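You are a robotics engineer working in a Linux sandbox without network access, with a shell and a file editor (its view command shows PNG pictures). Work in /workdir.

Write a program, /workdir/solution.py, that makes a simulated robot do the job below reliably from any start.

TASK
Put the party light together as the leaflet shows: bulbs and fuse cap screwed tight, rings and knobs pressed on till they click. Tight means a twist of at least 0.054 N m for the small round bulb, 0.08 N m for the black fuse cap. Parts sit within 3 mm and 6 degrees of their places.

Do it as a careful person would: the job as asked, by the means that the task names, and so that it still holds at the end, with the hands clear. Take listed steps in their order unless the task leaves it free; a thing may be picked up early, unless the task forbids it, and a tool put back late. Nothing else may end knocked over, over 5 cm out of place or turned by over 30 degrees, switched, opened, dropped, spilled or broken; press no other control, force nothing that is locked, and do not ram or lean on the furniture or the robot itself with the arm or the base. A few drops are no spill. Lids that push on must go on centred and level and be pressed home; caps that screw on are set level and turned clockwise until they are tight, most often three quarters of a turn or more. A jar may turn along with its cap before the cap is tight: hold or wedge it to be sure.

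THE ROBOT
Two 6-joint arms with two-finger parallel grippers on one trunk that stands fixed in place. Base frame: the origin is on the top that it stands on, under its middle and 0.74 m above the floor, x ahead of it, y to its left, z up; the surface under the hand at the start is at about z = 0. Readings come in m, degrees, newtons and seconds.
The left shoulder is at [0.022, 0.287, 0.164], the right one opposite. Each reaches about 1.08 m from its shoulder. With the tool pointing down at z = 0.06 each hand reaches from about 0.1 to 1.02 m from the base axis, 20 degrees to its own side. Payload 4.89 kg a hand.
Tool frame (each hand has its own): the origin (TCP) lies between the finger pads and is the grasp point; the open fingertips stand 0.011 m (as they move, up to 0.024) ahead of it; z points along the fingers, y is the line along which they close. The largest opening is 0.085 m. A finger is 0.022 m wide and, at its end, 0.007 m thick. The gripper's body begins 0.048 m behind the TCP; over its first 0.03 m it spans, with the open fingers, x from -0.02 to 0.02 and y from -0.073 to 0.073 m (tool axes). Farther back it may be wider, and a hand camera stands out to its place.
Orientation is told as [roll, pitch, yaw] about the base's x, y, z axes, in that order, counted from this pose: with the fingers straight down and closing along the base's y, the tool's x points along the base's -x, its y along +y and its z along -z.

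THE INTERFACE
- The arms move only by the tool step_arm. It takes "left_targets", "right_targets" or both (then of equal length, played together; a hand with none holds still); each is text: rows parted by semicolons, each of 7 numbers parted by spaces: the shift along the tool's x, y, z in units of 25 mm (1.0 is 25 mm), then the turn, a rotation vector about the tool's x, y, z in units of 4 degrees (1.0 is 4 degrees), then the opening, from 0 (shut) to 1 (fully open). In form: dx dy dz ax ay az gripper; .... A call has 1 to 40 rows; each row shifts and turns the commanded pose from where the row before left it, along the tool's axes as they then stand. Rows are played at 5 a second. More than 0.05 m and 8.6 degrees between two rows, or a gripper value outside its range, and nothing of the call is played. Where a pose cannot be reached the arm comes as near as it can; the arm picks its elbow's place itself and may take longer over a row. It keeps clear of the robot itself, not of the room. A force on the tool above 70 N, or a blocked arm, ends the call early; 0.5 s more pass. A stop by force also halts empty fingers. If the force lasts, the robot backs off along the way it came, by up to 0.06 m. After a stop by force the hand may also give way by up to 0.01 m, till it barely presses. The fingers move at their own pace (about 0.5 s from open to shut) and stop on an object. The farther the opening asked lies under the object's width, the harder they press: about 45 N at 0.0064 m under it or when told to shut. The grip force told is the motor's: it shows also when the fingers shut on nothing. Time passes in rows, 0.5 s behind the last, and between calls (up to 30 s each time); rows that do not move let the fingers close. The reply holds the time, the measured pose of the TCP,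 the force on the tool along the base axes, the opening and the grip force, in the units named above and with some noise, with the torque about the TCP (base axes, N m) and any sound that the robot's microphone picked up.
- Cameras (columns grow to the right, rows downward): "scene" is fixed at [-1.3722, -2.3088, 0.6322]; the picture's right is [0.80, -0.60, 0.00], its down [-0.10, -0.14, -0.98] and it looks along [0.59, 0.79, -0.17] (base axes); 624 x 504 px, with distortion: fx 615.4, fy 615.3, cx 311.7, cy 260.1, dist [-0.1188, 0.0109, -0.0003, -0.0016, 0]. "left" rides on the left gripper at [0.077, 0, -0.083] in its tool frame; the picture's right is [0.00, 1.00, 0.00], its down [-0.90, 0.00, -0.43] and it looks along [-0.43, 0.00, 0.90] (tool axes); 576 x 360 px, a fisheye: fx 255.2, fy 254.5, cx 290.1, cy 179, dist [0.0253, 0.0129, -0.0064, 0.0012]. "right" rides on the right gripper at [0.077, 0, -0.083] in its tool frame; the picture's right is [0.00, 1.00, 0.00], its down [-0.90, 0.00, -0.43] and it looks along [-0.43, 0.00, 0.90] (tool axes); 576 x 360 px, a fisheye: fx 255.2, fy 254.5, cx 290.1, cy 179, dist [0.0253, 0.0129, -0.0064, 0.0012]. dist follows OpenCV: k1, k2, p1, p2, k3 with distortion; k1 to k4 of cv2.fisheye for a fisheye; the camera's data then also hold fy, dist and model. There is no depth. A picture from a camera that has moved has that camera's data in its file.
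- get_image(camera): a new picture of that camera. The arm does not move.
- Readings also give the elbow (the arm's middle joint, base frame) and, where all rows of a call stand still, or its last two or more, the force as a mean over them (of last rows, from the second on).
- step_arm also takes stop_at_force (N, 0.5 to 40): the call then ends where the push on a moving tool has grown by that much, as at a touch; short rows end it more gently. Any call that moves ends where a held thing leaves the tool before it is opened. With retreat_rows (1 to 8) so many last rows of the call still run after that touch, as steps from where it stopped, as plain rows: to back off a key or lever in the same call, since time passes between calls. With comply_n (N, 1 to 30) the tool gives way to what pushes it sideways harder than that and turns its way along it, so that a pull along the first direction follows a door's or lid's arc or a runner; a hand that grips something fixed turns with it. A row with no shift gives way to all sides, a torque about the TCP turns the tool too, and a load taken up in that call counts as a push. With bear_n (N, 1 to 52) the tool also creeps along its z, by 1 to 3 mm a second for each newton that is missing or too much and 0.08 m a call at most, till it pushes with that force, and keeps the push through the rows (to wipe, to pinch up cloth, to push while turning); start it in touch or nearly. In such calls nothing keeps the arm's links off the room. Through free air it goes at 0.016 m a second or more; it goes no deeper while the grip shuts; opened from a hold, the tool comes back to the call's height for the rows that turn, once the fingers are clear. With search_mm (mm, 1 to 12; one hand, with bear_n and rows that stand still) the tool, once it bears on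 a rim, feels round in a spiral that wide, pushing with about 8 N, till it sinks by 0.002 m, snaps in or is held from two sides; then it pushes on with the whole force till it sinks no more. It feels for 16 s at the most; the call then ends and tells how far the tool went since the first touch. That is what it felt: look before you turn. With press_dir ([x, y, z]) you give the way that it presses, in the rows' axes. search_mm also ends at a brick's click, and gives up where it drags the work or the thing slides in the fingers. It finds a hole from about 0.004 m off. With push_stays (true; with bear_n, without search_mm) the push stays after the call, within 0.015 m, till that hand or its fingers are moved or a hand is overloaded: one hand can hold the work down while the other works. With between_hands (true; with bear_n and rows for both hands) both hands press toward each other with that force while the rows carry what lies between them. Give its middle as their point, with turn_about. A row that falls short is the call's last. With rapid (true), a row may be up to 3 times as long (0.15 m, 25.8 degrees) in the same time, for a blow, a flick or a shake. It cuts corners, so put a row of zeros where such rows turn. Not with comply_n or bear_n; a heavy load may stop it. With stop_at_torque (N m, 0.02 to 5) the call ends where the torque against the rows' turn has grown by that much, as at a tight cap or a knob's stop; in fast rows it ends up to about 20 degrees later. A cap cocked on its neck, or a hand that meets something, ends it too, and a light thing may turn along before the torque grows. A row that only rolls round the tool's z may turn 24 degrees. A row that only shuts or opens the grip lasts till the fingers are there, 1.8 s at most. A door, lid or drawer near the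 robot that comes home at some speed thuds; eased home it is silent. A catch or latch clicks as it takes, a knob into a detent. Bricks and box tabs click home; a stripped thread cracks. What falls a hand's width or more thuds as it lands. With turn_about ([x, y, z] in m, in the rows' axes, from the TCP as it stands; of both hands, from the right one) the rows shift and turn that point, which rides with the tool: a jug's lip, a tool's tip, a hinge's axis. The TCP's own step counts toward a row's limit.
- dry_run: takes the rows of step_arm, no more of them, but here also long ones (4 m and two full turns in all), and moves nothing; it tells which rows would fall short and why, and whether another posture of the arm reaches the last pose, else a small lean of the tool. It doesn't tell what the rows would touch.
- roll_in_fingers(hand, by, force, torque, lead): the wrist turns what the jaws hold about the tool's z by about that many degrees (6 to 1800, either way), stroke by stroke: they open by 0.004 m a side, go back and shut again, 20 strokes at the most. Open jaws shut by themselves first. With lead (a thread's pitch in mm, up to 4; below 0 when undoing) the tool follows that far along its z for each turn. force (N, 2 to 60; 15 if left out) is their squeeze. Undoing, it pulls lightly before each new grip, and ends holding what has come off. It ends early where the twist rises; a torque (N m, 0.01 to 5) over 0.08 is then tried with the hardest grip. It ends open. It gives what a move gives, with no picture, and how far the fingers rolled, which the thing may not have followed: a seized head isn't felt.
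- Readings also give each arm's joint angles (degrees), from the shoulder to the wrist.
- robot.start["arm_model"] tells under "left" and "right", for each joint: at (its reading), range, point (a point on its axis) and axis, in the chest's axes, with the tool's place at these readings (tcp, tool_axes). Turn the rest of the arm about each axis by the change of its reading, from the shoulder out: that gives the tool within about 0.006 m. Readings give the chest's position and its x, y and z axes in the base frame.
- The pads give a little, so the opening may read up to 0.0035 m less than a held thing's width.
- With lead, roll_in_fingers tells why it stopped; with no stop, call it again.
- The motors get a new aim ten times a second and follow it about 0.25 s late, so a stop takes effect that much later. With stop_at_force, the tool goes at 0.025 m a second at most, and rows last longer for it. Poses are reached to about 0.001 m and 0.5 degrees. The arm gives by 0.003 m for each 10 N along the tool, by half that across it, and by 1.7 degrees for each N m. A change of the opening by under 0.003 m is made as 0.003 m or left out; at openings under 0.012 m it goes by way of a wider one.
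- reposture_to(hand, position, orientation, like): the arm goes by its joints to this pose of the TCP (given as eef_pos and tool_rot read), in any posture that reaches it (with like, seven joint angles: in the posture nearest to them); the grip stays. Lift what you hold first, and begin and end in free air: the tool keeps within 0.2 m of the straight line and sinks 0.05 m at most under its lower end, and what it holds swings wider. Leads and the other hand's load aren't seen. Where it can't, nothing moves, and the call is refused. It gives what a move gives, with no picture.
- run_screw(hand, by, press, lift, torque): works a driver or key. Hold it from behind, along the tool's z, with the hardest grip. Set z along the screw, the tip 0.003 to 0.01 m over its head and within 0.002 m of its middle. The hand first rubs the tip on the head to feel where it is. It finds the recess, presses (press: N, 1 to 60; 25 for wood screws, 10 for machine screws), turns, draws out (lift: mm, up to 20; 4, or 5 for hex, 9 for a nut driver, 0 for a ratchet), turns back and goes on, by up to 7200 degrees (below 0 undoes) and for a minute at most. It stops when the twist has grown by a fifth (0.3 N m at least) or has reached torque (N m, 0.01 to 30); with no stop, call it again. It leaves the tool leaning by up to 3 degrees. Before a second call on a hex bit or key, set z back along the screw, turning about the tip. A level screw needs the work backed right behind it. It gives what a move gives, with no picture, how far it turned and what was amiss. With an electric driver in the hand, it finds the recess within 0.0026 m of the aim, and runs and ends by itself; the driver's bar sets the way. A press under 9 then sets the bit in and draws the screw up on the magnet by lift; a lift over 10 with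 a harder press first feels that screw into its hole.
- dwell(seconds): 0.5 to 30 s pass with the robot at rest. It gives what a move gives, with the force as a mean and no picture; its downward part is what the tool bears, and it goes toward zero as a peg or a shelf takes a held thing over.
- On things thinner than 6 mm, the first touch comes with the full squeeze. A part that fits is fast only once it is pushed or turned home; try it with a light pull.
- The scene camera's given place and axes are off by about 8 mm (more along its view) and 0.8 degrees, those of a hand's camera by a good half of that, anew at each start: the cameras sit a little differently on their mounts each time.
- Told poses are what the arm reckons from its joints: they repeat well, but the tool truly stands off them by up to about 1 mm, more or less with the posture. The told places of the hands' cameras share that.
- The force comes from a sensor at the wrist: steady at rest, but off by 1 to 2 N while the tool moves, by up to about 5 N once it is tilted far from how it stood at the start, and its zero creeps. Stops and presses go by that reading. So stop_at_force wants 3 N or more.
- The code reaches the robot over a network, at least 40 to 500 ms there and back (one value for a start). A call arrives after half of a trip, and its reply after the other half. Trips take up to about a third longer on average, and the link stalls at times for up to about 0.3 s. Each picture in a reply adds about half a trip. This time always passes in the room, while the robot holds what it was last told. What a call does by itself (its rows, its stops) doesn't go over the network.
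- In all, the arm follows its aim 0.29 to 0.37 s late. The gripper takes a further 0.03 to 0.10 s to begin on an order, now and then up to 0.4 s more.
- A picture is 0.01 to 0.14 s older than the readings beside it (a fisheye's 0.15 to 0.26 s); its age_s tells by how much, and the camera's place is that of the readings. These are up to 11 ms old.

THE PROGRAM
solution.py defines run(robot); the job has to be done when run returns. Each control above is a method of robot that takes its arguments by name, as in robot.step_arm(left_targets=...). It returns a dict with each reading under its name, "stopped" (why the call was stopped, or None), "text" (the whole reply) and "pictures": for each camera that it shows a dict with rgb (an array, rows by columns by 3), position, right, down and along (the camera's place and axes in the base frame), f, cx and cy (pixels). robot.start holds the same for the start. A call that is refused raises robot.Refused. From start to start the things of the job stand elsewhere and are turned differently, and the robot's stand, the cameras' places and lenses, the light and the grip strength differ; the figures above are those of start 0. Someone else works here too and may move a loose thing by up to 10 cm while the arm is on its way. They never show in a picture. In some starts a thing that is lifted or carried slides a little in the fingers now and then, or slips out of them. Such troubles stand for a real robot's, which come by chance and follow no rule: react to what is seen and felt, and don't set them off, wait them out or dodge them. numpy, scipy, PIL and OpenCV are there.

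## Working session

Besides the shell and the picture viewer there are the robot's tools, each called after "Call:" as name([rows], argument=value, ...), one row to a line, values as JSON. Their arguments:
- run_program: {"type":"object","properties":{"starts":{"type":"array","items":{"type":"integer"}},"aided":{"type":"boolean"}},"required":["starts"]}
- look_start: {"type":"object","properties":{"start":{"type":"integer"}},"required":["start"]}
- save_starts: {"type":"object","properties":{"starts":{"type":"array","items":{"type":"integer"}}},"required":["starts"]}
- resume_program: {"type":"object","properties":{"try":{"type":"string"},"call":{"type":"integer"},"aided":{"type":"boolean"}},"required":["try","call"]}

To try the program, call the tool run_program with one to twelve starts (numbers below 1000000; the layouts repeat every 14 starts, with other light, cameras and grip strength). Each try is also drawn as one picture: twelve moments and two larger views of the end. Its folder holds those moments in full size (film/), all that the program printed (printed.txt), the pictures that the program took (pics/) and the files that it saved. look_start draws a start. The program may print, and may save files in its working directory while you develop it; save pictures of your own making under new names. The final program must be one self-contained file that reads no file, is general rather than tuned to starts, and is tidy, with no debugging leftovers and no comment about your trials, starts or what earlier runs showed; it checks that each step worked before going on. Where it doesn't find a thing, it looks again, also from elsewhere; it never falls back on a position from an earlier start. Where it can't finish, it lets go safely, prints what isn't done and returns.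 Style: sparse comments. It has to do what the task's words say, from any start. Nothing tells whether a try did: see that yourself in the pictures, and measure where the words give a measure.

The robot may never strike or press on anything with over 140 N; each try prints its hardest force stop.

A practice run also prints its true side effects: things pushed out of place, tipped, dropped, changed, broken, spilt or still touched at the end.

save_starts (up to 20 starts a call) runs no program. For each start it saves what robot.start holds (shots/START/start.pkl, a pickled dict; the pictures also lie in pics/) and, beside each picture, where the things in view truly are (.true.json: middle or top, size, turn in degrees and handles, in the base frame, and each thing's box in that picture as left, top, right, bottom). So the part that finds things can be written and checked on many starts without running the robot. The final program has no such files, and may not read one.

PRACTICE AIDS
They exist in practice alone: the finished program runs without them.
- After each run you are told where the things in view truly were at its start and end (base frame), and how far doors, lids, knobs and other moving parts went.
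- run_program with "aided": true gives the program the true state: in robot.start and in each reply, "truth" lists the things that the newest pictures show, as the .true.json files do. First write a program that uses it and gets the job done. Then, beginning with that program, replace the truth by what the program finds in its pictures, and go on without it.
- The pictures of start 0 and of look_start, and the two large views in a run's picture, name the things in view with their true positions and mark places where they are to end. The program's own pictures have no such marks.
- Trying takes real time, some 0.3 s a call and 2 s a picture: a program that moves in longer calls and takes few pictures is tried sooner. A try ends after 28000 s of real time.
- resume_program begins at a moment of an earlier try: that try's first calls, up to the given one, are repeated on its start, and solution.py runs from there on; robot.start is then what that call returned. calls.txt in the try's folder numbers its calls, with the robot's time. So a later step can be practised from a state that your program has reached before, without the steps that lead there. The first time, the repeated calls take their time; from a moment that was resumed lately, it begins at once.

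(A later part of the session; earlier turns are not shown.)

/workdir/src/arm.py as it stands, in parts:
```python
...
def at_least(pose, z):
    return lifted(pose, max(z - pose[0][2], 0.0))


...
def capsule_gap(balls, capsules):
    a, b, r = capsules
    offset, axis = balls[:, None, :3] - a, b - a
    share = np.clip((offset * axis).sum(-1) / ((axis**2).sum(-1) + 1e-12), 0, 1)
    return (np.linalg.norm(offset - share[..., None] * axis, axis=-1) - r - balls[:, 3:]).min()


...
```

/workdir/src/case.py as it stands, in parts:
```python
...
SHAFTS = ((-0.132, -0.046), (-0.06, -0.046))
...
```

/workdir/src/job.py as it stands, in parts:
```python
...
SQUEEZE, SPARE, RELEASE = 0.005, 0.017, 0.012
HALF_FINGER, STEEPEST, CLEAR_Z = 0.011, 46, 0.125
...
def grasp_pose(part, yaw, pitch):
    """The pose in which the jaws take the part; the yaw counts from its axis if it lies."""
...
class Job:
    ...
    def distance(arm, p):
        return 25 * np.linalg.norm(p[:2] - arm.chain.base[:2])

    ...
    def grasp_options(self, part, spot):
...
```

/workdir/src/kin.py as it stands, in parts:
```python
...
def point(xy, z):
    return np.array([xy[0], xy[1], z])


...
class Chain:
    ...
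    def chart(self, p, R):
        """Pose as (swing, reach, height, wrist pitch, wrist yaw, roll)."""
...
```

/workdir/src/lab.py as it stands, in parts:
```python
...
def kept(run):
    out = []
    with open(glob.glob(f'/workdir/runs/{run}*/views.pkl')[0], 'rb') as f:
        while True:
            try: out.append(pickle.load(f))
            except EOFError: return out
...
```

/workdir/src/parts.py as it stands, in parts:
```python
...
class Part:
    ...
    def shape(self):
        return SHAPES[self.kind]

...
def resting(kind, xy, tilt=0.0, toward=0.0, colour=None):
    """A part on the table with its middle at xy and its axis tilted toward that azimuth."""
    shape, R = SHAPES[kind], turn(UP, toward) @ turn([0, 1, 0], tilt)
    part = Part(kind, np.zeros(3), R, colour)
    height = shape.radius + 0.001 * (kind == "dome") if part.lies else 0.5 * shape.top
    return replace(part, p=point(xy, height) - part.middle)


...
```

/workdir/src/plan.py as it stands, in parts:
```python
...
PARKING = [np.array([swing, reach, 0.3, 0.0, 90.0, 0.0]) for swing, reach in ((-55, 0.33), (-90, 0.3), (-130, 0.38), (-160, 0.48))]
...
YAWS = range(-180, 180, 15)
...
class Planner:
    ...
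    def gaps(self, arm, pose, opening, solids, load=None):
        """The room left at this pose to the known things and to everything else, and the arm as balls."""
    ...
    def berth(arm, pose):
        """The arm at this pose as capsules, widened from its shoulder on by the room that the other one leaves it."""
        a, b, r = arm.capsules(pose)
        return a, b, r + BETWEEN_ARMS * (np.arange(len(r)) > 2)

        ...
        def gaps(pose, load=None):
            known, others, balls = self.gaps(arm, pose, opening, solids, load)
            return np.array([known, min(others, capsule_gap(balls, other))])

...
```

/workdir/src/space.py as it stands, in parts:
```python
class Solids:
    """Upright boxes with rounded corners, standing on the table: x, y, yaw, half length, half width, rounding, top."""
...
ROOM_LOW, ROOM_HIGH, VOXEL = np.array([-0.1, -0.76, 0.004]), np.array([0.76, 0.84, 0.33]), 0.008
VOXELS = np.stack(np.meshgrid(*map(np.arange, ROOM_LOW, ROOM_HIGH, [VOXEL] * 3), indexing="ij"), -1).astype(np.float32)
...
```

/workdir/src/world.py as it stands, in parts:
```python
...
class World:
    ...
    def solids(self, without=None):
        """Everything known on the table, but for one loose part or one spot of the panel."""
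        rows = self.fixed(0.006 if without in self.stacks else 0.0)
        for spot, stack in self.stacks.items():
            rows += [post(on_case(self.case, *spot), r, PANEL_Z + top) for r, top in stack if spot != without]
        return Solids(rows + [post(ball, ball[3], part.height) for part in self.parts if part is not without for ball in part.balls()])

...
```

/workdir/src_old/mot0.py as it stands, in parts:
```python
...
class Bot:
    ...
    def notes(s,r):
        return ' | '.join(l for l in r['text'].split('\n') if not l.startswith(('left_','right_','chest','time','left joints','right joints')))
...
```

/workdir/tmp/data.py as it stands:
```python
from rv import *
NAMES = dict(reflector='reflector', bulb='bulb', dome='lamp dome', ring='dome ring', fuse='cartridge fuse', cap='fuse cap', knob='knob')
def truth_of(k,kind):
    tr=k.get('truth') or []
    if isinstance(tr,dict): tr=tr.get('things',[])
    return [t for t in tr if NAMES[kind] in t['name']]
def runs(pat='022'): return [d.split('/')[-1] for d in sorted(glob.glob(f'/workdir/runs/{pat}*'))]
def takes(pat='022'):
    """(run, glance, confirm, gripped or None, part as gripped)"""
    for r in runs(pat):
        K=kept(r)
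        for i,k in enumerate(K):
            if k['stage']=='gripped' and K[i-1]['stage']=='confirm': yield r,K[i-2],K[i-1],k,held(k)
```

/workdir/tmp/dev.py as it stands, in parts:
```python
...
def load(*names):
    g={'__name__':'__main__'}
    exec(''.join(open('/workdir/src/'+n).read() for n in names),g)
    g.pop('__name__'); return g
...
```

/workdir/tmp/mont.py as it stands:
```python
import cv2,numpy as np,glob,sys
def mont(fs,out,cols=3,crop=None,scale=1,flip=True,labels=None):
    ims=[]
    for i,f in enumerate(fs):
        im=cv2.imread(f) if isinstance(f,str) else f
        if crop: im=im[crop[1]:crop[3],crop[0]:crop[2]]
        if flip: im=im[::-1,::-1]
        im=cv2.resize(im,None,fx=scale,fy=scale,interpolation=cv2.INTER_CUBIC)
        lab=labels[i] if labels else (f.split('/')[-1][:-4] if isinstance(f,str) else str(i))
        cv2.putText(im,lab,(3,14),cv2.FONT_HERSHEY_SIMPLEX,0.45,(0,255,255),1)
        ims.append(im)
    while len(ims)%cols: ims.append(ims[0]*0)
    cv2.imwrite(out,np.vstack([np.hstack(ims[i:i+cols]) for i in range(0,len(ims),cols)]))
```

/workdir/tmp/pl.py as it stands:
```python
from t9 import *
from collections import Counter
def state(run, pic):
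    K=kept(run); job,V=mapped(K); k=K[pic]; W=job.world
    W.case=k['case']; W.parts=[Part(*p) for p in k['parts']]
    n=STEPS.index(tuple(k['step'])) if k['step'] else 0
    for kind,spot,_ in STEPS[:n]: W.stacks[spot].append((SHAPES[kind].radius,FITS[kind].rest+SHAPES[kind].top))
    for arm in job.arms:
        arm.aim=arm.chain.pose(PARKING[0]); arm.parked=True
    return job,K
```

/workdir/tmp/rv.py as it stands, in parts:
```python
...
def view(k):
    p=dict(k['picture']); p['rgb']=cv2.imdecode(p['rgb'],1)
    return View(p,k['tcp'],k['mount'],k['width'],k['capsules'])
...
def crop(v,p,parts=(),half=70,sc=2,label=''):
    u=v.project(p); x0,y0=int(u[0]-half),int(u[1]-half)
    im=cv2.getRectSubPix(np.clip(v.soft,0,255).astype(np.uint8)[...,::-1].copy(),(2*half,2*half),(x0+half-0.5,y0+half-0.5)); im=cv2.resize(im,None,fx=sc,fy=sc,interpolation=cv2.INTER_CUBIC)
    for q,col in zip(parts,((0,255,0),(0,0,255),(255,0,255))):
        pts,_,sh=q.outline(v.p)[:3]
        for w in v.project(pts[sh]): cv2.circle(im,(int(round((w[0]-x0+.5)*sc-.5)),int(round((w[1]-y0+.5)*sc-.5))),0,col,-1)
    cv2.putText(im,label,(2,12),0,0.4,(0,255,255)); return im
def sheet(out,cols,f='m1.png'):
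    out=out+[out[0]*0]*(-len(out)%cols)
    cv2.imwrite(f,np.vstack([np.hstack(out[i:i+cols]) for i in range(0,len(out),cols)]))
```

View /workdir/runs/032_start164/film.png

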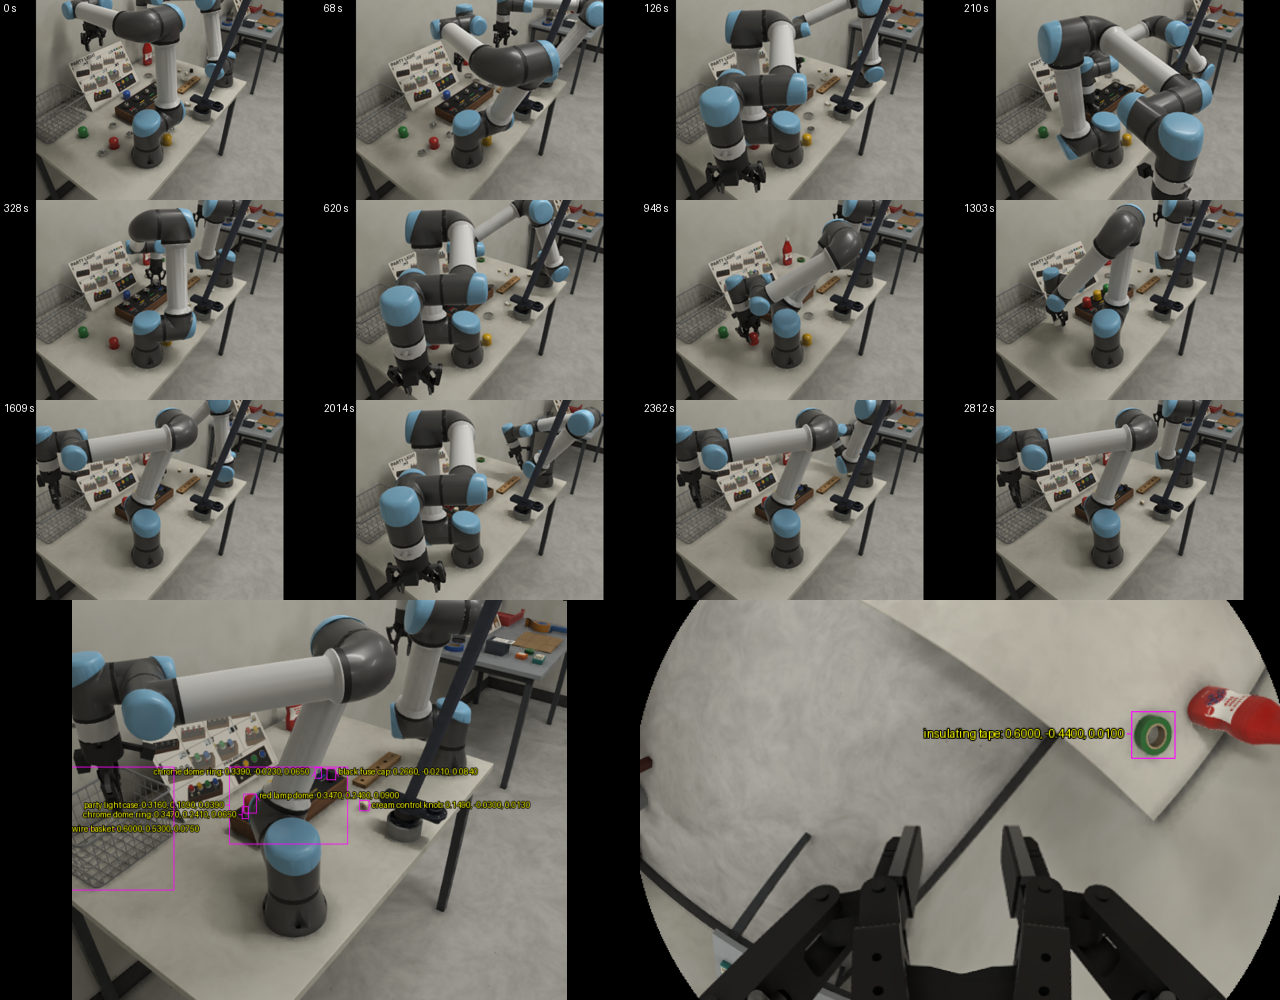

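```bash
cd /workdir; awk '/^== knob None t=1897/,0' runs/032_start164/notes.txt | grep -v '^   case\|^   \[.*stopped in\|   dry\|^      ' | cut -c1-120 | grep -v '   search' | awk '{printf "%s |", $0} END{print ""}' | sed 's/  */ /g' | cut -c1-4500; echo; awk '/^== knob None t=1897/,0' runs/032_start164/notes.txt | grep '^      \|recognised' | head -12; cat tmp/t9.py | head -30; cat tmp/dev.py
```

```text
== knob None t=1897.0 call 616 | no way to knob [ 0.17373565 -0.44283721 0. ] | no way to knob [ 0.17373565 -0.44283721 0. ] | pic 172 looks_at | pic 173 looks_at | pic 174 looks_at | pic 175 looks_at | pic 176 looks_at | pic 177 looks_at | no way to knob [ 0.17347267 -0.44166064 0. ] | no way to knob [ 0.17347267 -0.44166064 0. ] | pic 178 looks_at | pic 179 looks_at | pic 180 looks_at | pic 181 looks_at | pic 182 looks_at | pic 183 looks_at |take knob [ 0.174 -0.442 0. ] right (0, 40) | pic 184 take | glance [(array([-0.4, 0.1]), np.float64(0.94))] | [671 step] right hand out of reach, approached as far as the arm can: row 10 (row 10: the arm would meet the robot's | pic 185 take | confirm [0.1 0. ] 0.0 0.92 0.91 | [673 step] right hand out of reach, approached as far as the arm can: row 1 (row 1: the arm would meet the robot's bo | pic 186 take | glance [(array([-0.1, 0.2]), np.float64(0.96))] | no way to knob [ 0.17333116 -0.44179382 0. ] | pic 187 looks_at | pic 188 looks_at |take knob [ 0.173 -0.442 0. ] right (0, 40) | pic 189 take | glance [(array([ 0.1, -0.1]), np.float64(0.95))] | [693 step] right hand out of reach, approached as far as the arm can: row 10 (row 10: the arm would meet the robot's | pic 190 take | confirm [-0.1 -0. ] 0.0 0.95 0.92 | [695 step] right hand out of reach, approached as far as the arm can: row 1 (row 1: the arm would meet the robot's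 bo | pic 191 take | glance [(array([-0.1, -0.1]), np.float64(0.93))] | no way to knob [ 0.1732985 -0.44194272 0. ] | no way to knob [ 0.1732985 -0.44194272 0. ] |calibration left [ -0.8 2.1 16.2 1.5 10.2 6.1 315. 109.1 58. -1606.8 858.7] |calibration right [ -2.4 2. -5.2 3.4 -0.6 1.2 315.6 109.5 58. -1599.1 756.9] |knob(0.17,-0.44)0.82 cap(0.39,-0.06)0.48 cap(0.58,-0.43)0.28 cap(0.41,0.26)0.06 doubts 16 news [[0.05999999865889549, 0. | pic 214 looks_at | pic 215 looks_at | pic 216 looks_at | recognised knob [ 0.174 -0.442 0.009] [ 0. 0. -1.] 0.80 |take knob [ 0.174 -0.442 0.018] right (-15, 60) | pic 217 take | glance [(array([-0.8, -0.5]), np.float64(0.87))] | pic 218 take | confirm [0.1 0.2] 0.0 0.82 0.76 | grip 0.0251 21.6 | lay down at [ 0.341 -0.334 0.03 ] axis [ 0.5 -0.87 -0. ] tool [ 0.25 -0.44 -0.86] | pic 219 looks_at | pic 220 looks_at | pic 221 looks_at | recognised knob [ 0.353 -0.35 0.012] [ 0.52 -0.86 0. ] 0.68 |take knob [ 0.348 -0.343 0.012] right (0, 58) | pic 222 take | glance [(array([0.6, 0.1]), np.float64(0.65))] | pic 223 take | confirm [-0.4 0.5] 4.3 0.61 0.51 | grip 0.0239 17.3 | pic 224 sight | seat (-30,) | pic 225 sight | down 11.0 [-2.5 0.7 1.5] | [785 step] the right tool went since the first touch: [-0.0011, -0.0031, -0.0007] | felt 10.4 [-1.5 0.3 1.1] | [786 step] the right tool went since the first touch: [-0.0008, 0.0009, -0.0007] | felt 9.8 [-3.3 1.9 3.2] | pic 226 sight | down 9.5 [-2.4 0.2 1.7] | [791 step] the right tool went since the first touch: [-0.0004, -0.0003, -0.0003] | felt 9.1 [-2.1 0.1 4.4] | [792 step] the right tool went since the first touch: [0.0001, 0.0011, -0.0001] | felt 9.0 [-2.2 0.3 1.4] | lay down at [0.14 0.176 0.031] axis [ 0. -0. 1.] tool [ 0.46 -0.27 -0.85] | pic 227 looks_at | pic 228 looks_at | pic 229 looks_at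 | recognised knob [0.149 0.17 0.009] [ 0. 0. -1.] 0.85 |take knob [0.149 0.17 0.018] left (-165, 60) | pic 230 take | glance [(array([0.5, 0.4]), np.float64(0.77))] | pic 231 take | confirm [-0.1 -0.1] 0.0 0.81 0.77 | grip 0.0239 17.3 | lay down at [ 0.15 -0.012 0.03 ] axis [ 0. -1. -0.] tool [ 0. -0.5 -0.87] |

      knob tilt 0 to 0 [ 0.1731 -0.442   0.0088] 0.85 29.9
      knob tilt 180 to 0 [ 0.1732 -0.4419  0.0088] 0.83 29.2
      knob tilt 90 to -170 [ 0.175  -0.4415  0.0125] 0.50 6.8
      knob tilt 90 to 10 [ 0.1752 -0.4414  0.0125] 0.54 7.0
      knob tilt 90 to 100 [ 0.158  -0.4692  0.0125] 0.00 7.7
      knob tilt 90 to 130 [ 0.142  -0.4692  0.0125] 0.00 3.7
      knob tilt 90 to -50 [ 0.142  -0.4692  0.0125] 0.00 3.7
      knob tilt 90 to -80 [ 0.1575 -0.4692  0.0125] 0.00 7.2
      knob tilt 0 to 0 [ 0.1741 -0.4416  0.0088] 0.80 115.1
      knob tilt 180 to 0 [ 0.1743 -0.4416  0.0088] 0.80 115.9
      knob tilt 90 to 171 [ 0.1773 -0.4423  0.0125] 0.57 42.4
      knob tilt 90 to -9 [ 0.1776 -0.4423  0.0125] 0.57 43.4
from data import *
import types,time
N=dict(reflector=4,bulb=4,dome=4,ring=4,cap=1,knob=2,fuse=1)
st=pickle.load(open('/workdir/shots/0/start.pkl','rb'))
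def mapped(K):
    job=Job(types.SimpleNamespace(start=st))
    V=[view(k) for k in K[:22]]
    for h in HANDS:
        vs=[v for v,k in zip(V,K) if k['hand']==h]; m=next((k['mount'] for k in K[22:] if k['hand']==h))
        for v in vs: v.remount(m)
    job.world.case=K[22]['case']; job.world.map_table(V); return job,V
if __name__=='__main__':
  for r in runs(sys.argv[1]):
    K=kept(r); t0=time.time(); job,V=mapped(K); W=job.world
    line=f'{r} %.0fs doubts {len(W.doubts)} '%(time.time()-t0)
    true=[]
    for k in K:
        if k['held'] and not any(q[0]==k['step'] for q in true): true.append((k['step'],held(k)))
    for kind,n in N.items():
        P=sorted([p for p in W.parts if p.kind==kind],key=lambda p:-p.score)
        line+=f' {kind[:4]}:'+' '.join(('|' if i==n else '')+('(%.2f,%.2f)'%tuple(p.p[:2]) if p.score<SURE or i>=n else '')+'%d'%(p.score*100) for i,p in enumerate(P))+(' MISSING' if len(P)<n else '')
    for s,p in true:
        if not any(q.kind==p.kind and np.linalg.norm((q.p-p.p)[:2])<0.012 for q in W.parts):
            d=[np.linalg.norm(xy-p.p[:2]) for xy in W.doubts]
            line+=f' [{p.kind}({p.p[0]:.2f},{p.p[1]:.2f}) doubt {np.argmin(d)} {min(d):.2f}]'
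    print(line,flush=True)
import json,glob,re,sys
from mont import mont
def load(*names):
    g={'__name__':'__main__'}
    exec(''.join(open('/workdir/src/'+n).read() for n in names),g)
    g.pop('__name__'); return g
import numpy as np,cv2
def pic(f):
    d=json.load(open(f[:-4]+'.json')); d['rgb']=cv2.imread(f)[...,::-1]; return d
def draw(v,pts,col=(0,255,0),im=None,s=1):
    if im is None: im=cv2.resize(v.soft[...,::-1].astype(np.uint8),None,fx=s,fy=s,interpolation=cv2.INTER_CUBIC)
    for u in v.project(pts):
        cv2.circle(im,(int(round((u[0]+.5)*s-.5)),int(round((u[1]+.5)*s-.5))),0 if s<3 else 1,col,-1)
    return im
import pickle
def survey(run):
    out=pickle.load(open(f'/workdir/runs/{run}/survey.pkl','rb'))
    for h,p,r in out: p['rgb']=cv2.imdecode(p['rgb'],1)
    return out
def truth(s):
    seen={}
    for c in ['scene','left','right']:
        for t in json.load(open(f'/workdir/shots/{s%14}/pics/000_{c}.true.json'))['things']: seen[(t['name'],tuple(t['centre']))]=t
    return list(seen.values())
def views(G,run):
    S=survey(run); st=pickle.load(open('/workdir/shots/0/start.pkl','rb'))
    ch={h:G['Chain'](h,st['arm_model'][h]) for h in G['HANDS']}
    V={'left':[],'right':[]}
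    for h,p,r in S:
        caps=[G['MAST']]
        for k in ch:
            R=G['Rotation'].from_euler('xyz',r[k+'_tool_rot'],degrees=True).as_matrix()@G['TOOL_DOWN']; P=np.array(r[k+'_eef_pos'])
            L=ch[k].links(ch[k].chart(P,R))[0]
            if L is not None: caps.append(L)
            if k!=h: caps.append((np.array([P-0.14*R[:,2]]),np.array([P-0.04*R[:,2]]),np.array([0.09])))
        V[h].append(G['View'](p,np.array(r[h+'_eef_pos']),np.zeros(6),r[h+'_gripper_width'],G['joined'](*caps)))
    return V
```

```bash
cd /workdir/tmp; cat data.py | head -20; cat > a1.py <<'E'
from data import *
K=kept('032_start164')
out=[]
for i,p in [(214,(0.174,-0.442)),(215,(0.174,-0.442)),(216,(0.174,-0.442)),(217,(0.174,-0.442)),(227,(0.149,0.17)),(228,(0.149,0.17)),(229,(0.149,0.17)),(230,(0.149,0.17)),(219,(0.353,-0.35)),(220,(0.353,-0.35)),(221,(0.353,-0.35)),(222,(0.348,-0.343))]:
    out.append(crop(view(K[i]),point(p,0.012),half=30,sc=4,label=str(i)))
sheet(out,4)
E
python3 a1.py
```

```text
from rv import *
NAMES = dict(reflector='reflector', bulb='bulb', dome='lamp dome', ring='dome ring', fuse='cartridge fuse', cap='fuse cap', knob='knob')
def truth_of(k,kind):
    tr=k.get('truth') or []
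    if isinstance(tr,dict): tr=tr.get('things',[])
    return [t for t in tr if NAMES[kind] in t['name']]
def runs(pat='022'): return [d.split('/')[-1] for d in sorted(glob.glob(f'/workdir/runs/{pat}*'))]
def takes(pat='022'):
    """(run, glance, confirm, gripped or None, part as gripped)"""
    for r in runs(pat):
        K=kept(r)
        for i,k in enumerate(K):
            if k['stage']=='gripped' and K[i-1]['stage']=='confirm': yield r,K[i-2],K[i-1],k,held(k)
```

View /workdir/tmp/m1.png

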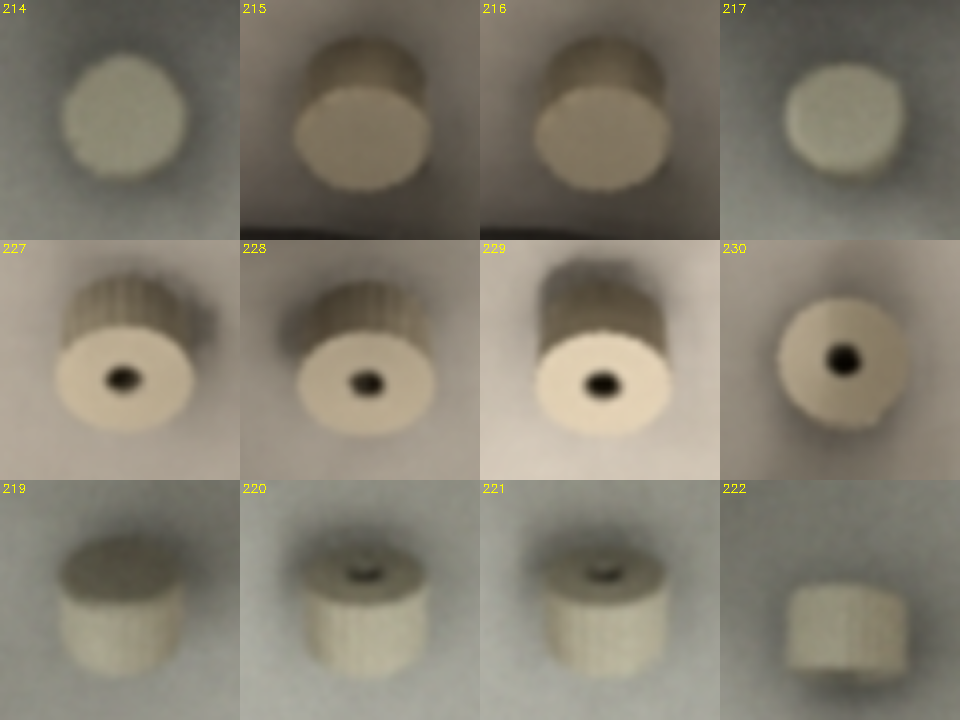

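```bash
cd /workdir/tmp; cat > a2.py <<'E'
from pl import *
job,K=state('032_start164',172)
W=job.world; P=job.planner
part=[p for p in W.parts if p.kind=='knob'][0]; print(part.p, W.block, [(p.name,np.round(p.p[:2],2),round(p.score,2)) for p in W.parts])
sol=W.solids(part); op=part.shape.width+SPARE
rows={}
for o in job.grasp_options(part,SHAFTS[1]):
    if o.arm.hand!='right': continue
    g=[P.gaps(o.arm,pose,op,sol)[:2] for pose in o.poses]
    links,al=zip(*[o.arm.chain.links(o.arm.chain.chart(*pose)) for pose in o.poses])
    rows.setdefault(o.tag[1],[]).append('%4s'%('J' if not all(al) else '%d'%(1000*np.min(g))+('k' if np.min(g,0)[0]<np.min(g,0)[1] else '')))
print('    ',''.join('%4d'%y for y in YAWS))
for p,r in rows.items(): print('%4d'%p,''.join(r))
top=(W.filled*np.arange(1,W.filled.shape[2]+1)).max(2)
im=cv2.resize((top*6).astype(np.uint8),None,fx=5,fy=5,interpolation=0); im=cv2.cvtColor(im,8)
u=((part.p[:2]-ROOM_LOW[:2])/VOXEL*5).astype(int); cv2.circle(im,(int(u[1]),int(u[0])),8,(0,0,255),1)
cv2.imwrite('m1.png',im)
E
python3 a2.py; cd ..;  grep -m3 "dry right \[-33" runs/032_start164/notes.txt | cut -c80-420; grep -m1 "dry left \[ 69.3 " runs/032_start164/notes.txt | cut -c80-420
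```

```text
[ 0.17373565 -0.44283721  0.        ] [ 0.2246888  -0.24000918 -1.56857076] [('knob', array([ 0.17, -0.44]), np.float64(0.3)), ('cap', array([0.41, 0.26]), np.float64(0.25))]
     -180-165-150-135-120-105 -90 -75 -60 -45 -30 -15   0  15  30  45  60  75  90 105 120 135 150 165
  40    J   J   J   J   J   J   J -63 -42 -25 -11  -1   6   0  -4   J   J   J   J   J   J   J   J   J
  33    J   J   J   J   J   J   J   J -61 -44 -30 -18 -10  -3   J   J   J   J   J   J   J   J   J   J
  25    J   J   J   J   J   J   J   J   J   J   J   J   J   J   J   J   J   J   J   J   J   J   J   J
  12    J   J   J   J   J   J   J   J   J   J   J   J   J   J   J   J   J   J   J   J   J   J   J   J
   0    J   J   J   J   J   J   J   J   J   J   J   J   J   J   J   J   J   J   J   J   J   J   J   J
 -15    J   J   J   J   J   J   J   J   J   J   J   J   J   J   J   J   J   J   J   J   J   J   J   J
 -25    J   J   J   J   J   J   J   J   J   J   J   J   J   J   J   J   J   J   J   J   J   J   J   J
3     0.03   89.94   -0.12] right hand would fall short: row 34, 35 (row 34: the arm would meet the robot's body; short by 0.026 m and 0.0 degrees; another posture of the arm reaches the last pose)
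3     0.03   89.94   -0.12] right hand would fall short: row 35, 36 (row 35: the arm would meet the robot's body; short by 0.026 m and 0.0 degrees; another posture of the arm reaches the last pose)
3     0.03   89.94   -0.12] right hand would fall short: row 39, 40 (row 39: the arm would meet the robot's body; short by 0.026 m and 0.0 degrees; another posture of the arm reaches the last pose)
     0.     89.88   -0.13] left hand would fall short: row 37, 38, 39, 40 (row 37: the arm would meet the other arm; short by 0.062 m and 2.0 degrees; no clear posture reaches the last pose from here)
```

View /workdir/tmp/m1.png

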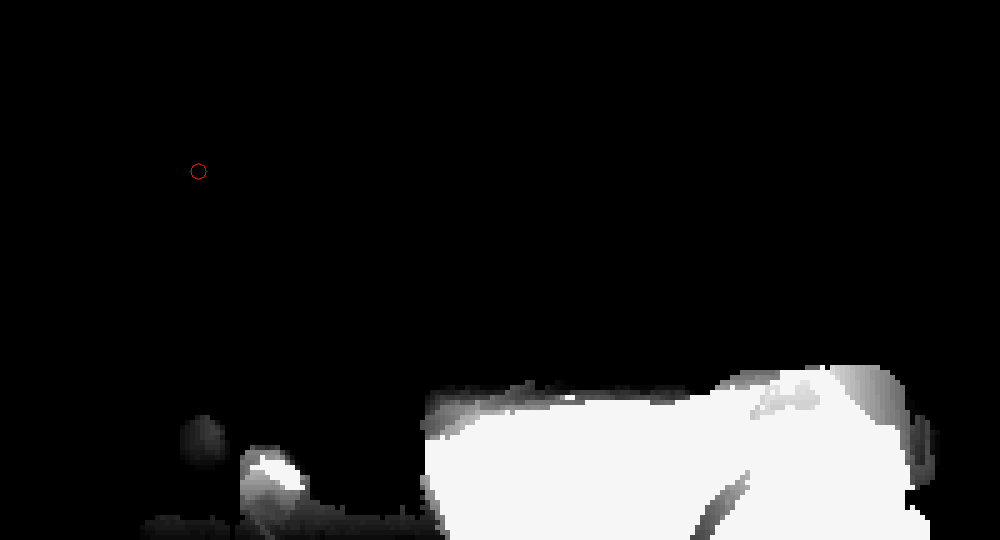

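```bash
cd /workdir/tmp; nproc; python3 - <<'E'
import pickle,glob,numpy as np
for s in range(14):
    st=pickle.load(open(f'/workdir/shots/{s}/start.pkl','rb'))
    print(s,[np.round(st['arm_model'][h]['point'][0],3).tolist() for h in ('left','right')], end=' ')
print()
E
cat > a3.py <<'E'
from pl import *
import sys
from multiprocessing import Pool
job=Job(types.SimpleNamespace(start=st)); W=job.world; P=job.planner
W.room=np.ones(VOXELS.shape[:3]); W.case=np.array([2,0,0.058,0])
sol=Solids([])
kind=sys.argv[1]; PITCH=eval(sys.argv[2])
def cell(xy):
    part=resting(kind,xy); op=part.shape.width+SPARE
    if Solids(W.feet).distance(part.p[None])[0]<part.shape.radius: return '#'
    for i,ps in enumerate(PITCH):
        for arm in job.arms:
            far=arm is job.arms[0]
            for pitch in ps:
                for yaw in YAWS:
                    pose=grasp_pose(part,yaw,pitch); ok=True
                    for q in (pose,at_least(pose,CLEAR_Z)):
                        if not arm.chain.links(arm.chain.chart(*q))[1]: ok=False;break
                        g=P.gaps(arm,q,op,sol)
                        o=job.arms[1]
                        if g[1]<0.004 or capsule_gap(g[2][:30],[x[:4] for x in arm.chain.links(arm.chain.chart(*q))[0]])<0.04: ok=False;break
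                        if far and max(capsule_gap(g[2],P.berth(o,o.chain.pose(c))) for c in PARKING)<0.015: ok=False;break
                    if ok: return ('.abcdefg' if not far else ',ABCDEFG')[i]
    return 'X'
xs=np.arange(0.0,0.36,0.025); ys=np.arange(-0.65,-0.0,0.025)
with Pool(4) as p: R=p.map(cell,[(x,y) for x in xs for y in ys])
for i,x in enumerate(xs): print('%.3f'%x,' '.join(R[i*len(ys):(i+1)*len(ys)]))
E
OMP_NUM_THREADS=1 timeout 550 python3 a3.py knob "[(0,12,25,33,40,-15,-25),(48,),(-35,),(56,),(64,)]"
```

```text
2
0 [[0.06, 0.42, 0.0], [0.06, -0.42, 0.0]] 1 [[0.06, 0.42, 0.0], [0.06, -0.42, 0.0]] 2 [[0.06, 0.42, 0.0], [0.06, -0.42, 0.0]] 3 [[0.06, 0.42, 0.0], [0.06, -0.42, 0.0]] 4 [[0.06, 0.42, 0.0], [0.06, -0.42, 0.0]] 5 [[0.06, 0.42, 0.0], [0.06, -0.42, 0.0]] 6 [[0.06, 0.42, 0.0], [0.06, -0.42, 0.0]] 7 [[0.06, 0.42, 0.0], [0.06, -0.42, 0.0]] 8 [[0.06, 0.42, 0.0], [0.06, -0.42, 0.0]] 9 [[0.06, 0.42, 0.0], [0.06, -0.42, 0.0]] 10 [[0.06, 0.42, 0.0], [0.06, -0.42, 0.0]] 11 [[0.06, 0.42, 0.0], [0.06, -0.42, 0.0]] 12 [[0.06, 0.42, 0.0], [0.06, -0.42, 0.0]] 13 [[0.06, 0.42, 0.0], [0.06, -0.42, 0.0]] 
0.000 . . . . . c X # # # # # X , , , , , , , , , , , # #
0.025 . . . . . X # # # # # # # A , , , , , , , , , , # #
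0.050 . . . . a X # # # # # # # X , , , , , , , , , , , #
0.075 . . . . . X # # # # # # # X , , , , , , , , , , , ,
0.100 . . . . . X X # # # # # # , , , , , , , , , , , , ,
0.125 . . . . . a X # # # # # D , , , , , , , , , , , , ,
0.150 . . . . . . d X X X X , , , , , , , , , , , , , , ,
0.175 . . . . . . . a A , , , , , , , , , , , , , , , , ,
0.200 . . . . . . , , , , , , , , , , , , , , , , , , , ,
0.225 . . . . . . , , , , , , , , , , , , , , , , , , , ,
0.250 . . . , , , , , , , , , , , , , , , , , , , , , , ,
0.275 . . , , , , , , , , , , , , , , , , , , , , , , , ,
0.300 . . , , , , , , , , , , , , , , , , , , , , , , , ,
0.325 . . . , , , , , , , , , , , , , , , , , , , , , , ,
0.350 . . . , , , , , , , , , , , , , , , , , , , , , , ,
```

```bash
cd /workdir; awk '/^== bulb green/,/^== bulb blue/' runs/032_start173/notes.txt | grep -v ' dry \| pic ' | cut -c1-200 | head -30; n=$(grep -B1 "felt -9.5" runs/032_start173/notes.txt | grep -o '^   \[[0-9]*' | tr -dc 0-9); awk "/^## $((n-1)) /,/^## $((n+2)) /" runs/032_start173/log.txt | grep -v '^right\|^chest\|^head' | cut -c1-200; grep -h "went since" runs/03[12]*/notes.txt | grep -c . ; grep -A1 "out of reach.*went since" runs/0[23]*/notes.txt | cut -c1-60,150-300
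```

```text
== bulb green t=601.6 call 193
take bulb [ 0.348 -0.335  0.012] left (0, 40)
   glance [(array([-0.1, -0.1]), np.float64(0.8))]
   confirm [-0.1 -0.2] 0.2 0.78 0.72
   grip 0.0248 17.7
   case [ 0.2 -0.7  0.   1.1] 0.83
   seat (-45,)
   case [ 0.2 -0.1  0.3 -1.3] 0.90
   [212 step] stopped in row 9 (left hand): the force on the tool changed by as much as was asked; the commanded pose now lies on the row's line, as far along as the tool got
   down 3.3 [-0.4 -0.7 -0.1]
   [213 step] left hand out of reach, approached as far as the arm can: row 3 (row 3: the arm would meet the robot's body; short by 0.0 m and 0.0 degrees) | the left tool went since the first touch: [
   felt -9.5 [ 1.4 -3.5  1.4]
   seen [-2.7 -0.7] 0.17
   case [ 1.   3.6 -0.  15. ] 0.10
   case [-10.1   6.2  -0.4 -26.2] 0.88
   case [ 0.2  0.3 -0.  -0.1] 0.89
   seen [-0.9 -0.2] 0.63
   case [0.1 0.2 0.  0.8] 0.90
   rolled 1060.0 None z 47.9
   [228 roll] stopped: the twist at the wrist rose to the torque asked for
   rolled 8.0 the twist at the wrist rose to the torque asked for z 47.8
== bulb blue t=765.8 call 230
## 212 step_arm {'left_targets': '2824;0.00000 0.00000 0.00000 0.00000 0.00000 0.00000 0.22824', 'stop_at_force': 3}
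time: 654.1
left_eef_pos: [0.2976, 0.0948, 0.1169]
left_tool_rot: [0.1, -37.0, -44.7]
left_wrist_force: [-0.4, -0.7, -0.1]
left_torque: [0.08, 0.09, 0.04]
left_gripper_width: 0.0248
left_grip_force: 17.5
left_joint angles: [28.0, -9.0, 0.0, 156.9, 183.8, 80.1, -13.5]
left_elbow: [-0.0022, 0.445, 0.584]
left joints allow a turn about the tool's z of: [160.0, -180.0]
stopped in row 9 (left hand): the force on the tool changed by as much as was asked; the commanded pose now lies on the row's line, as far along as the tool got
## 213 step_arm {'left_targets': '2824;0.00000 0.00000 0.00000 0.00000 0.00000 0.00000 0.22824', 'bear_n': 3, 'search_mm': 4, 'press_dir': [np.float64(0.6018150231520483), np.float64(-0.00139388120969
time: 665.8
left_eef_pos: [0.2932, 0.094, 0.1036]
left_tool_rot: [2.7, -39.0, -47.2]
left_wrist_force: [1.4, -3.5, 1.4]
left_mean force: [-1.09, -0.35, 2.38]
left_torque: [0.03, -0.08, 0.06]
left_gripper_width: 0.0245
left_grip_force: 16.9
left_joint angles: [29.3, -3.0, 0.0, 159.1, 194.4, 81.5, -14.0]
left_elbow: [0.0369, 0.425, 0.5879]
left hand out of reach, approached as far as the arm can: row 3 (row 3: the arm would meet the robot's body; short by 0.0 m and 0.0 degrees)
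left joints allow a turn about the tool's z of: [160.0, 0.0]
the left tool went since the first touch: [-0.0046, -0.0008, -0.0134]
## 214 step_arm {'left_targets': '0.00000 0.00000 0.00000 0.00000 0.00000 0.00000 0.42824'}
time: 667.8
left_eef_pos: [0.293, 0.0942, 0.1034]
left_tool_rot: [2.6, -38.9, -47.2]
left_wrist_force: [0.4, 0.2, 0.9]
left_mean force: [0.04, 0.23, 1.12]
left_torque: [0.03, 0.02, 0.04]
left_gripper_width: 0.0367
left_grip_force: 0.1
left_joint angles: [29.3, -3.0, 0.0, 159.1, 194.3, 81.4, -14.0]
left_elbow: [0.0369, 0.425, 0.5879]
left joints allow a turn about the tool's z of: [0.0, 0.0]
## 215 step_arm {'left_targets': '2824;0.00000 0.00000 0.00000 0.00000 0.00000 0.00000 0.42824'}
202
runs/031_start160/notes.txt:   [243 step] left hand out of r; short by 0.0 m and 0.0 degrees) | the left tool went since the first touch: [-0.0064, 0.0019, -0.012]
runs/031_start160/notes.txt-   felt -7.2 [-2.4 -0.6 -7.9]
--
runs/032_start173/notes.txt:   [213 step] left hand out of r; short by 0.0 m and 0.0 degrees) | the left tool went since the first touch: [-0.0046, -0.0008, -0.0134]
runs/032_start173/notes.txt-   felt -9.5 [ 1.4 -3.5  1.4]
```

```bash
cd /workdir; cat > tmp/a4.py <<'E'
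import glob,re
for f in sorted(glob.glob('/workdir/runs/0[123]*/notes.txt')):
    L=[l.rstrip() for l in open(f) if not l.startswith('   dry')]
    for i,l in enumerate(L):
        if l.startswith('   recognised') and re.search('ring|cap|knob|reflector',l):
            j=i-1; d={}
            while L[j].startswith('      '):
                m=re.search(r'tilt (\d+) .*\] (\S+) (\S+)$',L[j])
                if m and float(m[3])>d.get(m[1],(0,-99))[1]: d[m[1]]=(float(m[2]),float(m[3]))
                j-=1
            pic=re.search(r'pic (\d+)',L[j])
            if d and max(v[0] for v in d.values())>0.25: print(f.split('/')[-2][:3]+'_'+f.split('start')[-1][:-10],pic and pic[1],l.split()[1][:4],re.sub(r'\s+','',l[l.index('['):l.index(']')+1].replace(' ',',')),' '.join(f'{k}:{v[0]:.2f}/{v[1]:.0f}' for k,v in sorted(d.items(),key=lambda kv:int(kv[0]))))
E
python3 tmp/a4.py | tail -70
```

```text
027_127 230 cap [,0.41,,-0.349,,0.012] 0:0.75/94 90:0.69/60 180:0.88/108
027_127 236 cap [,0.411,-0.35,,,0.012] 0:0.82/109 90:0.58/65 180:0.89/116
027_127 242 cap [,0.411,-0.35,,,0.012] 0:0.74/90 90:0.67/59 180:0.82/104
027_127 248 cap [,0.41,,-0.351,,0.012] 0:0.81/91 90:0.68/58 180:0.87/103
027_127 254 cap [,0.411,-0.349,,0.012] 0:0.74/88 90:0.67/56 180:0.82/103
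027_127 260 cap [,0.41,,-0.35,,,0.012] 0:0.82/103 90:0.70/61 180:0.88/114
027_127 266 cap [,0.411,-0.35,,,0.012] 0:0.74/94 90:0.68/66 180:0.83/110
027_127 302 knob [,0.424,-0.091,,0.009] 0:0.74/83 90:0.53/12 180:0.80/93
027_127 308 knob [,0.391,-0.27,,,0.009] 0:0.69/67 90:0.29/12 180:0.70/71
027_127 314 knob [,0.393,-0.271,,0.012] 0:0.37/10 90:0.65/53 180:0.37/12
027_128 298 cap [,0.483,-0.557,,0.012] 0:0.70/86 90:0.60/72 180:0.74/107
027_128 304 cap [,0.489,-0.43,,,0.012] 0:0.69/101 90:0.59/62 180:0.76/118
027_128 309 cap [,0.486,-0.43,,,0.012] 0:0.63/79 90:0.60/70 180:0.67/95
027_128 315 cap [,0.489,-0.432,,0.012] 0:0.70/98 90:0.61/65 180:0.76/114
027_128 320 cap [,0.487,-0.431,,0.012] 0:0.64/80 90:0.63/68 180:0.69/101
027_128 326 cap [,0.489,-0.432,,0.012] 0:0.72/89 90:0.63/66 180:0.73/105
027_128 331 cap [,0.488,-0.432,,0.012] 0:0.64/84 90:0.63/72 180:0.73/104
027_128 337 cap [,0.49,,-0.431,,0.012] 0:0.68/93 90:0.61/68 180:0.74/109
027_128 342 cap [,0.487,-0.431,,0.012] 0:0.65/99 90:0.64/71 180:0.75/120
027_128 348 cap [,0.489,-0.432,,0.012] 0:0.70/88 90:0.59/67 180:0.72/102
027_128 354 cap [,0.49,,-0.429,,0.012] 0:0.67/90 90:0.63/59 180:0.74/111
027_129 382 cap [,0.265,-0.387,,0.012] 0:0.41/22 90:0.69/63 180:0.47/25
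027_129 388 cap [,0.35,,-0.389,,0.012] 0:0.47/23 90:0.80/87 180:0.40/19
027_132 200 cap [0.319,0.531,0.012] 0:0.74/103 90:0.64/81 180:0.77/120
027_132 230 cap [0.27,,0.558,0.012] 0:0.78/112 90:0.65/85 180:0.82/128
027_132 236 cap [,0.167,-0.09,,,0.012] 0:0.44/19 90:0.83/108 180:0.40/17
027_132 275 knob [,0.076,-0.125,,0.009] 0:0.67/72 90:0.53/5 180:0.64/68
027_134 433 cap [,0.417,-0.082,,0.012] 0:0.49/40 90:0.84/98 180:0.55/40
027_134 469 knob [,0.505,-0.383,,0.012] 0:0.15/7 90:0.38/80 180:0.14/10
027_135 59 refl [0.4,,,0.499,0.007] 0:0.41/76 90:0.23/24 180:0.54/137
027_135 144 cap [,0.26,,-0.439,,0.012] 0:0.61/42 90:0.69/75 180:0.57/37
027_135 185 knob [,0.533,-0.173,,0.009] 0:0.74/95 90:0.57/19 180:0.75/92
030_140 117 ring [,0.12,,-0.077,,0.006] 0:0.42/103 90:0.22/-4 180:0.32/76
030_140 127 ring [,0.15,,-0.131,,0.006] 0:0.73/175 90:0.25/-12 180:0.35/71
030_140 137 ring [,0.15,,-0.13,,,0.006] 0:0.75/174 90:0.24/-16 180:0.35/72
030_140 147 ring [,0.151,-0.13,,,0.006] 0:0.70/172 90:0.26/-12 180:0.36/68
030_140 157 ring [,0.15,,-0.13,,,0.006] 0:0.72/168 90:0.25/-12 180:0.34/70
030_140 167 ring [,0.15,,-0.13,,,0.006] 0:0.74/169 90:0.25/-10 180:0.30/74
030_140 215 ring [-0.046,,0.05,,,0.03,] 0:0.08/1 90:0.38/-1 180:0.24/8
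030_140 224 ring [-0.07,,,0.423,,0.03,] 0:0.05/-40 90:0.30/9 180:0.08/-26
030_140 232 ring [0.672,0.616,0.03,] 0:0.13/-21 90:0.39/55 180:0.13/-17
030_140 235 ring [0.063,0.5,,,0.03,] 0:0.00/2 90:0.37/99 180:0.00/8
030_140 238 ring [-0.029,,0.049,,0.03,] 0:0.16/-3 90:0.36/25 180:0.20/1
030_140 241 ring [-0.074,,0.439,,0.03,] 0:0.06/-56 90:0.40/67 180:0.05/-49
030_140 278 ring [0.457,0.701,0.03,] 0:0.08/-53 90:0.51/57 180:0.10/-46
030_140 285 ring [,0.138,-0.673,,0.03,] 0:0.05/-72 90:0.28/-11 180:0.09/-67
030_140 295 ring [-0.07,,,0.424,,0.03,] 0:0.08/-41 90:0.37/10 180:0.09/-29
030_140 299 ring [,0.555,-0.247,,0.03,] 0:0.05/-57 90:0.32/34 180:0.11/-54
030_140 302 ring [-0.104,,0.385,,0.03,] 0:0.05/-52 90:0.52/61 180:0.08/-53
030_146 41 refl [0.15,,0.269,0.007] 0:0.54/99 90:0.22/2 180:0.38/38
030_146 50 refl [0.182,0.184,0.007] 0:0.42/72 90:0.26/-11 180:0.32/-1
030_146 59 refl [0.177,0.108,0.007] 0:0.50/89 90:0.27/-11 180:0.34/16
030_146 120 ring [,0.447,-0.13,,,0.006] 0:0.63/162 90:0.16/-17 180:0.35/88
030_146 131 ring [,0.332,-0.376,,0.006] 0:0.70/178 90:0.19/-22 180:0.34/75
031_149 52 refl [,0.39,,-0.348,,0.007] 0:0.48/109 90:0.31/22 180:0.32/28
031_153 108 ring [0.151,0.19,,0.006] 0:0.63/161 90:0.23/12 180:0.41/91
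031_153 117 ring [,0.519,-0.279,,0.006] 0:0.71/162 90:0.21/-13 180:0.38/77
031_153 126 ring [,0.453,-0.029,,0.006] 0:0.75/187 90:0.23/-14 180:0.39/91
031_153 135 ring [0.15,,0.07,,0.006] 0:0.63/160 90:0.25/-7 180:0.36/89
032_164 111 ring [0.39,,0.409,0.006] 0:0.80/180 90:0.20/-30 180:0.34/71
032_164 119 ring [0.392,0.408,0.006] 0:0.76/185 90:0.28/-0 180:0.35/78
032_164 128 ring [,0.52,,-0.177,,0.006] 0:0.66/153 90:0.23/-6 180:0.34/69
032_164 137 ring [,0.308,-0.146,,0.006] 0:0.77/196 90:0.13/8 180:0.36/79
032_164 146 ring [,0.428,-0.142,,0.006] 0:0.61/149 90:0.25/-1 180:0.34/87
032_164 216 knob [,0.174,-0.442,,0.009] 0:0.80/115 90:0.57/43 180:0.80/116
032_164 221 knob [,0.353,-0.35,,,0.012] 0:0.31/5 90:0.68/75 180:0.35/8
032_164 229 knob [0.149,0.17,,0.009] 0:0.80/94 90:0.46/-3 180:0.85/100
032_168 133 ring [,0.487,-0.312,,0.006] 0:0.36/82 90:0.28/22 180:0.29/50
032_168 141 ring [,0.152,-0.091,,0.006] 0:0.44/124 90:0.27/2 180:0.61/149
032_168 146 ring [0.167,0.009,0.03,] 0:0.15/-20 90:0.64/122 180:0.20/-24
```

```bash
cd /workdir/tmp; cat > a5.py <<'E'
from data import *
out=[]
for r,ids,p in [('027_start127',(228,229,230,231),(0.41,-0.349)),('027_start128',(296,297,298,299),(0.483,-0.557)),('027_start132',(198,199,200,201),(0.319,0.531)),('027_start132',(234,235,236,237),(0.167,-0.09))]:
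    K=kept(r)
    for i in ids:
        t=truth_of(K[i],'cap'); im=crop(view(K[i]),point(p,0.012),half=30,sc=3,label=f"{i} {[q['tilt'] for q in t]}")
        out.append((255*(im/255.)**0.6).astype(np.uint8))
for r in ('032_start161','032_start162','032_start163','032_start165'):
    K=kept(r); ks=[k for k in K if k['step'] and k['step'][0]=='cap' and k['stage']=='take']
    for k in ks[:2]:
        p=max((q for q in k['parts'] if q[0]=='cap'),key=lambda q:q[4])[1]
        im=crop(view(k),point(p,0.012),half=30,sc=3,label='up'); out.append((255*(im/255.)**0.6).astype(np.uint8))
sheet(out,4)
E
python3 a5.py
```

```text
(no output)
```

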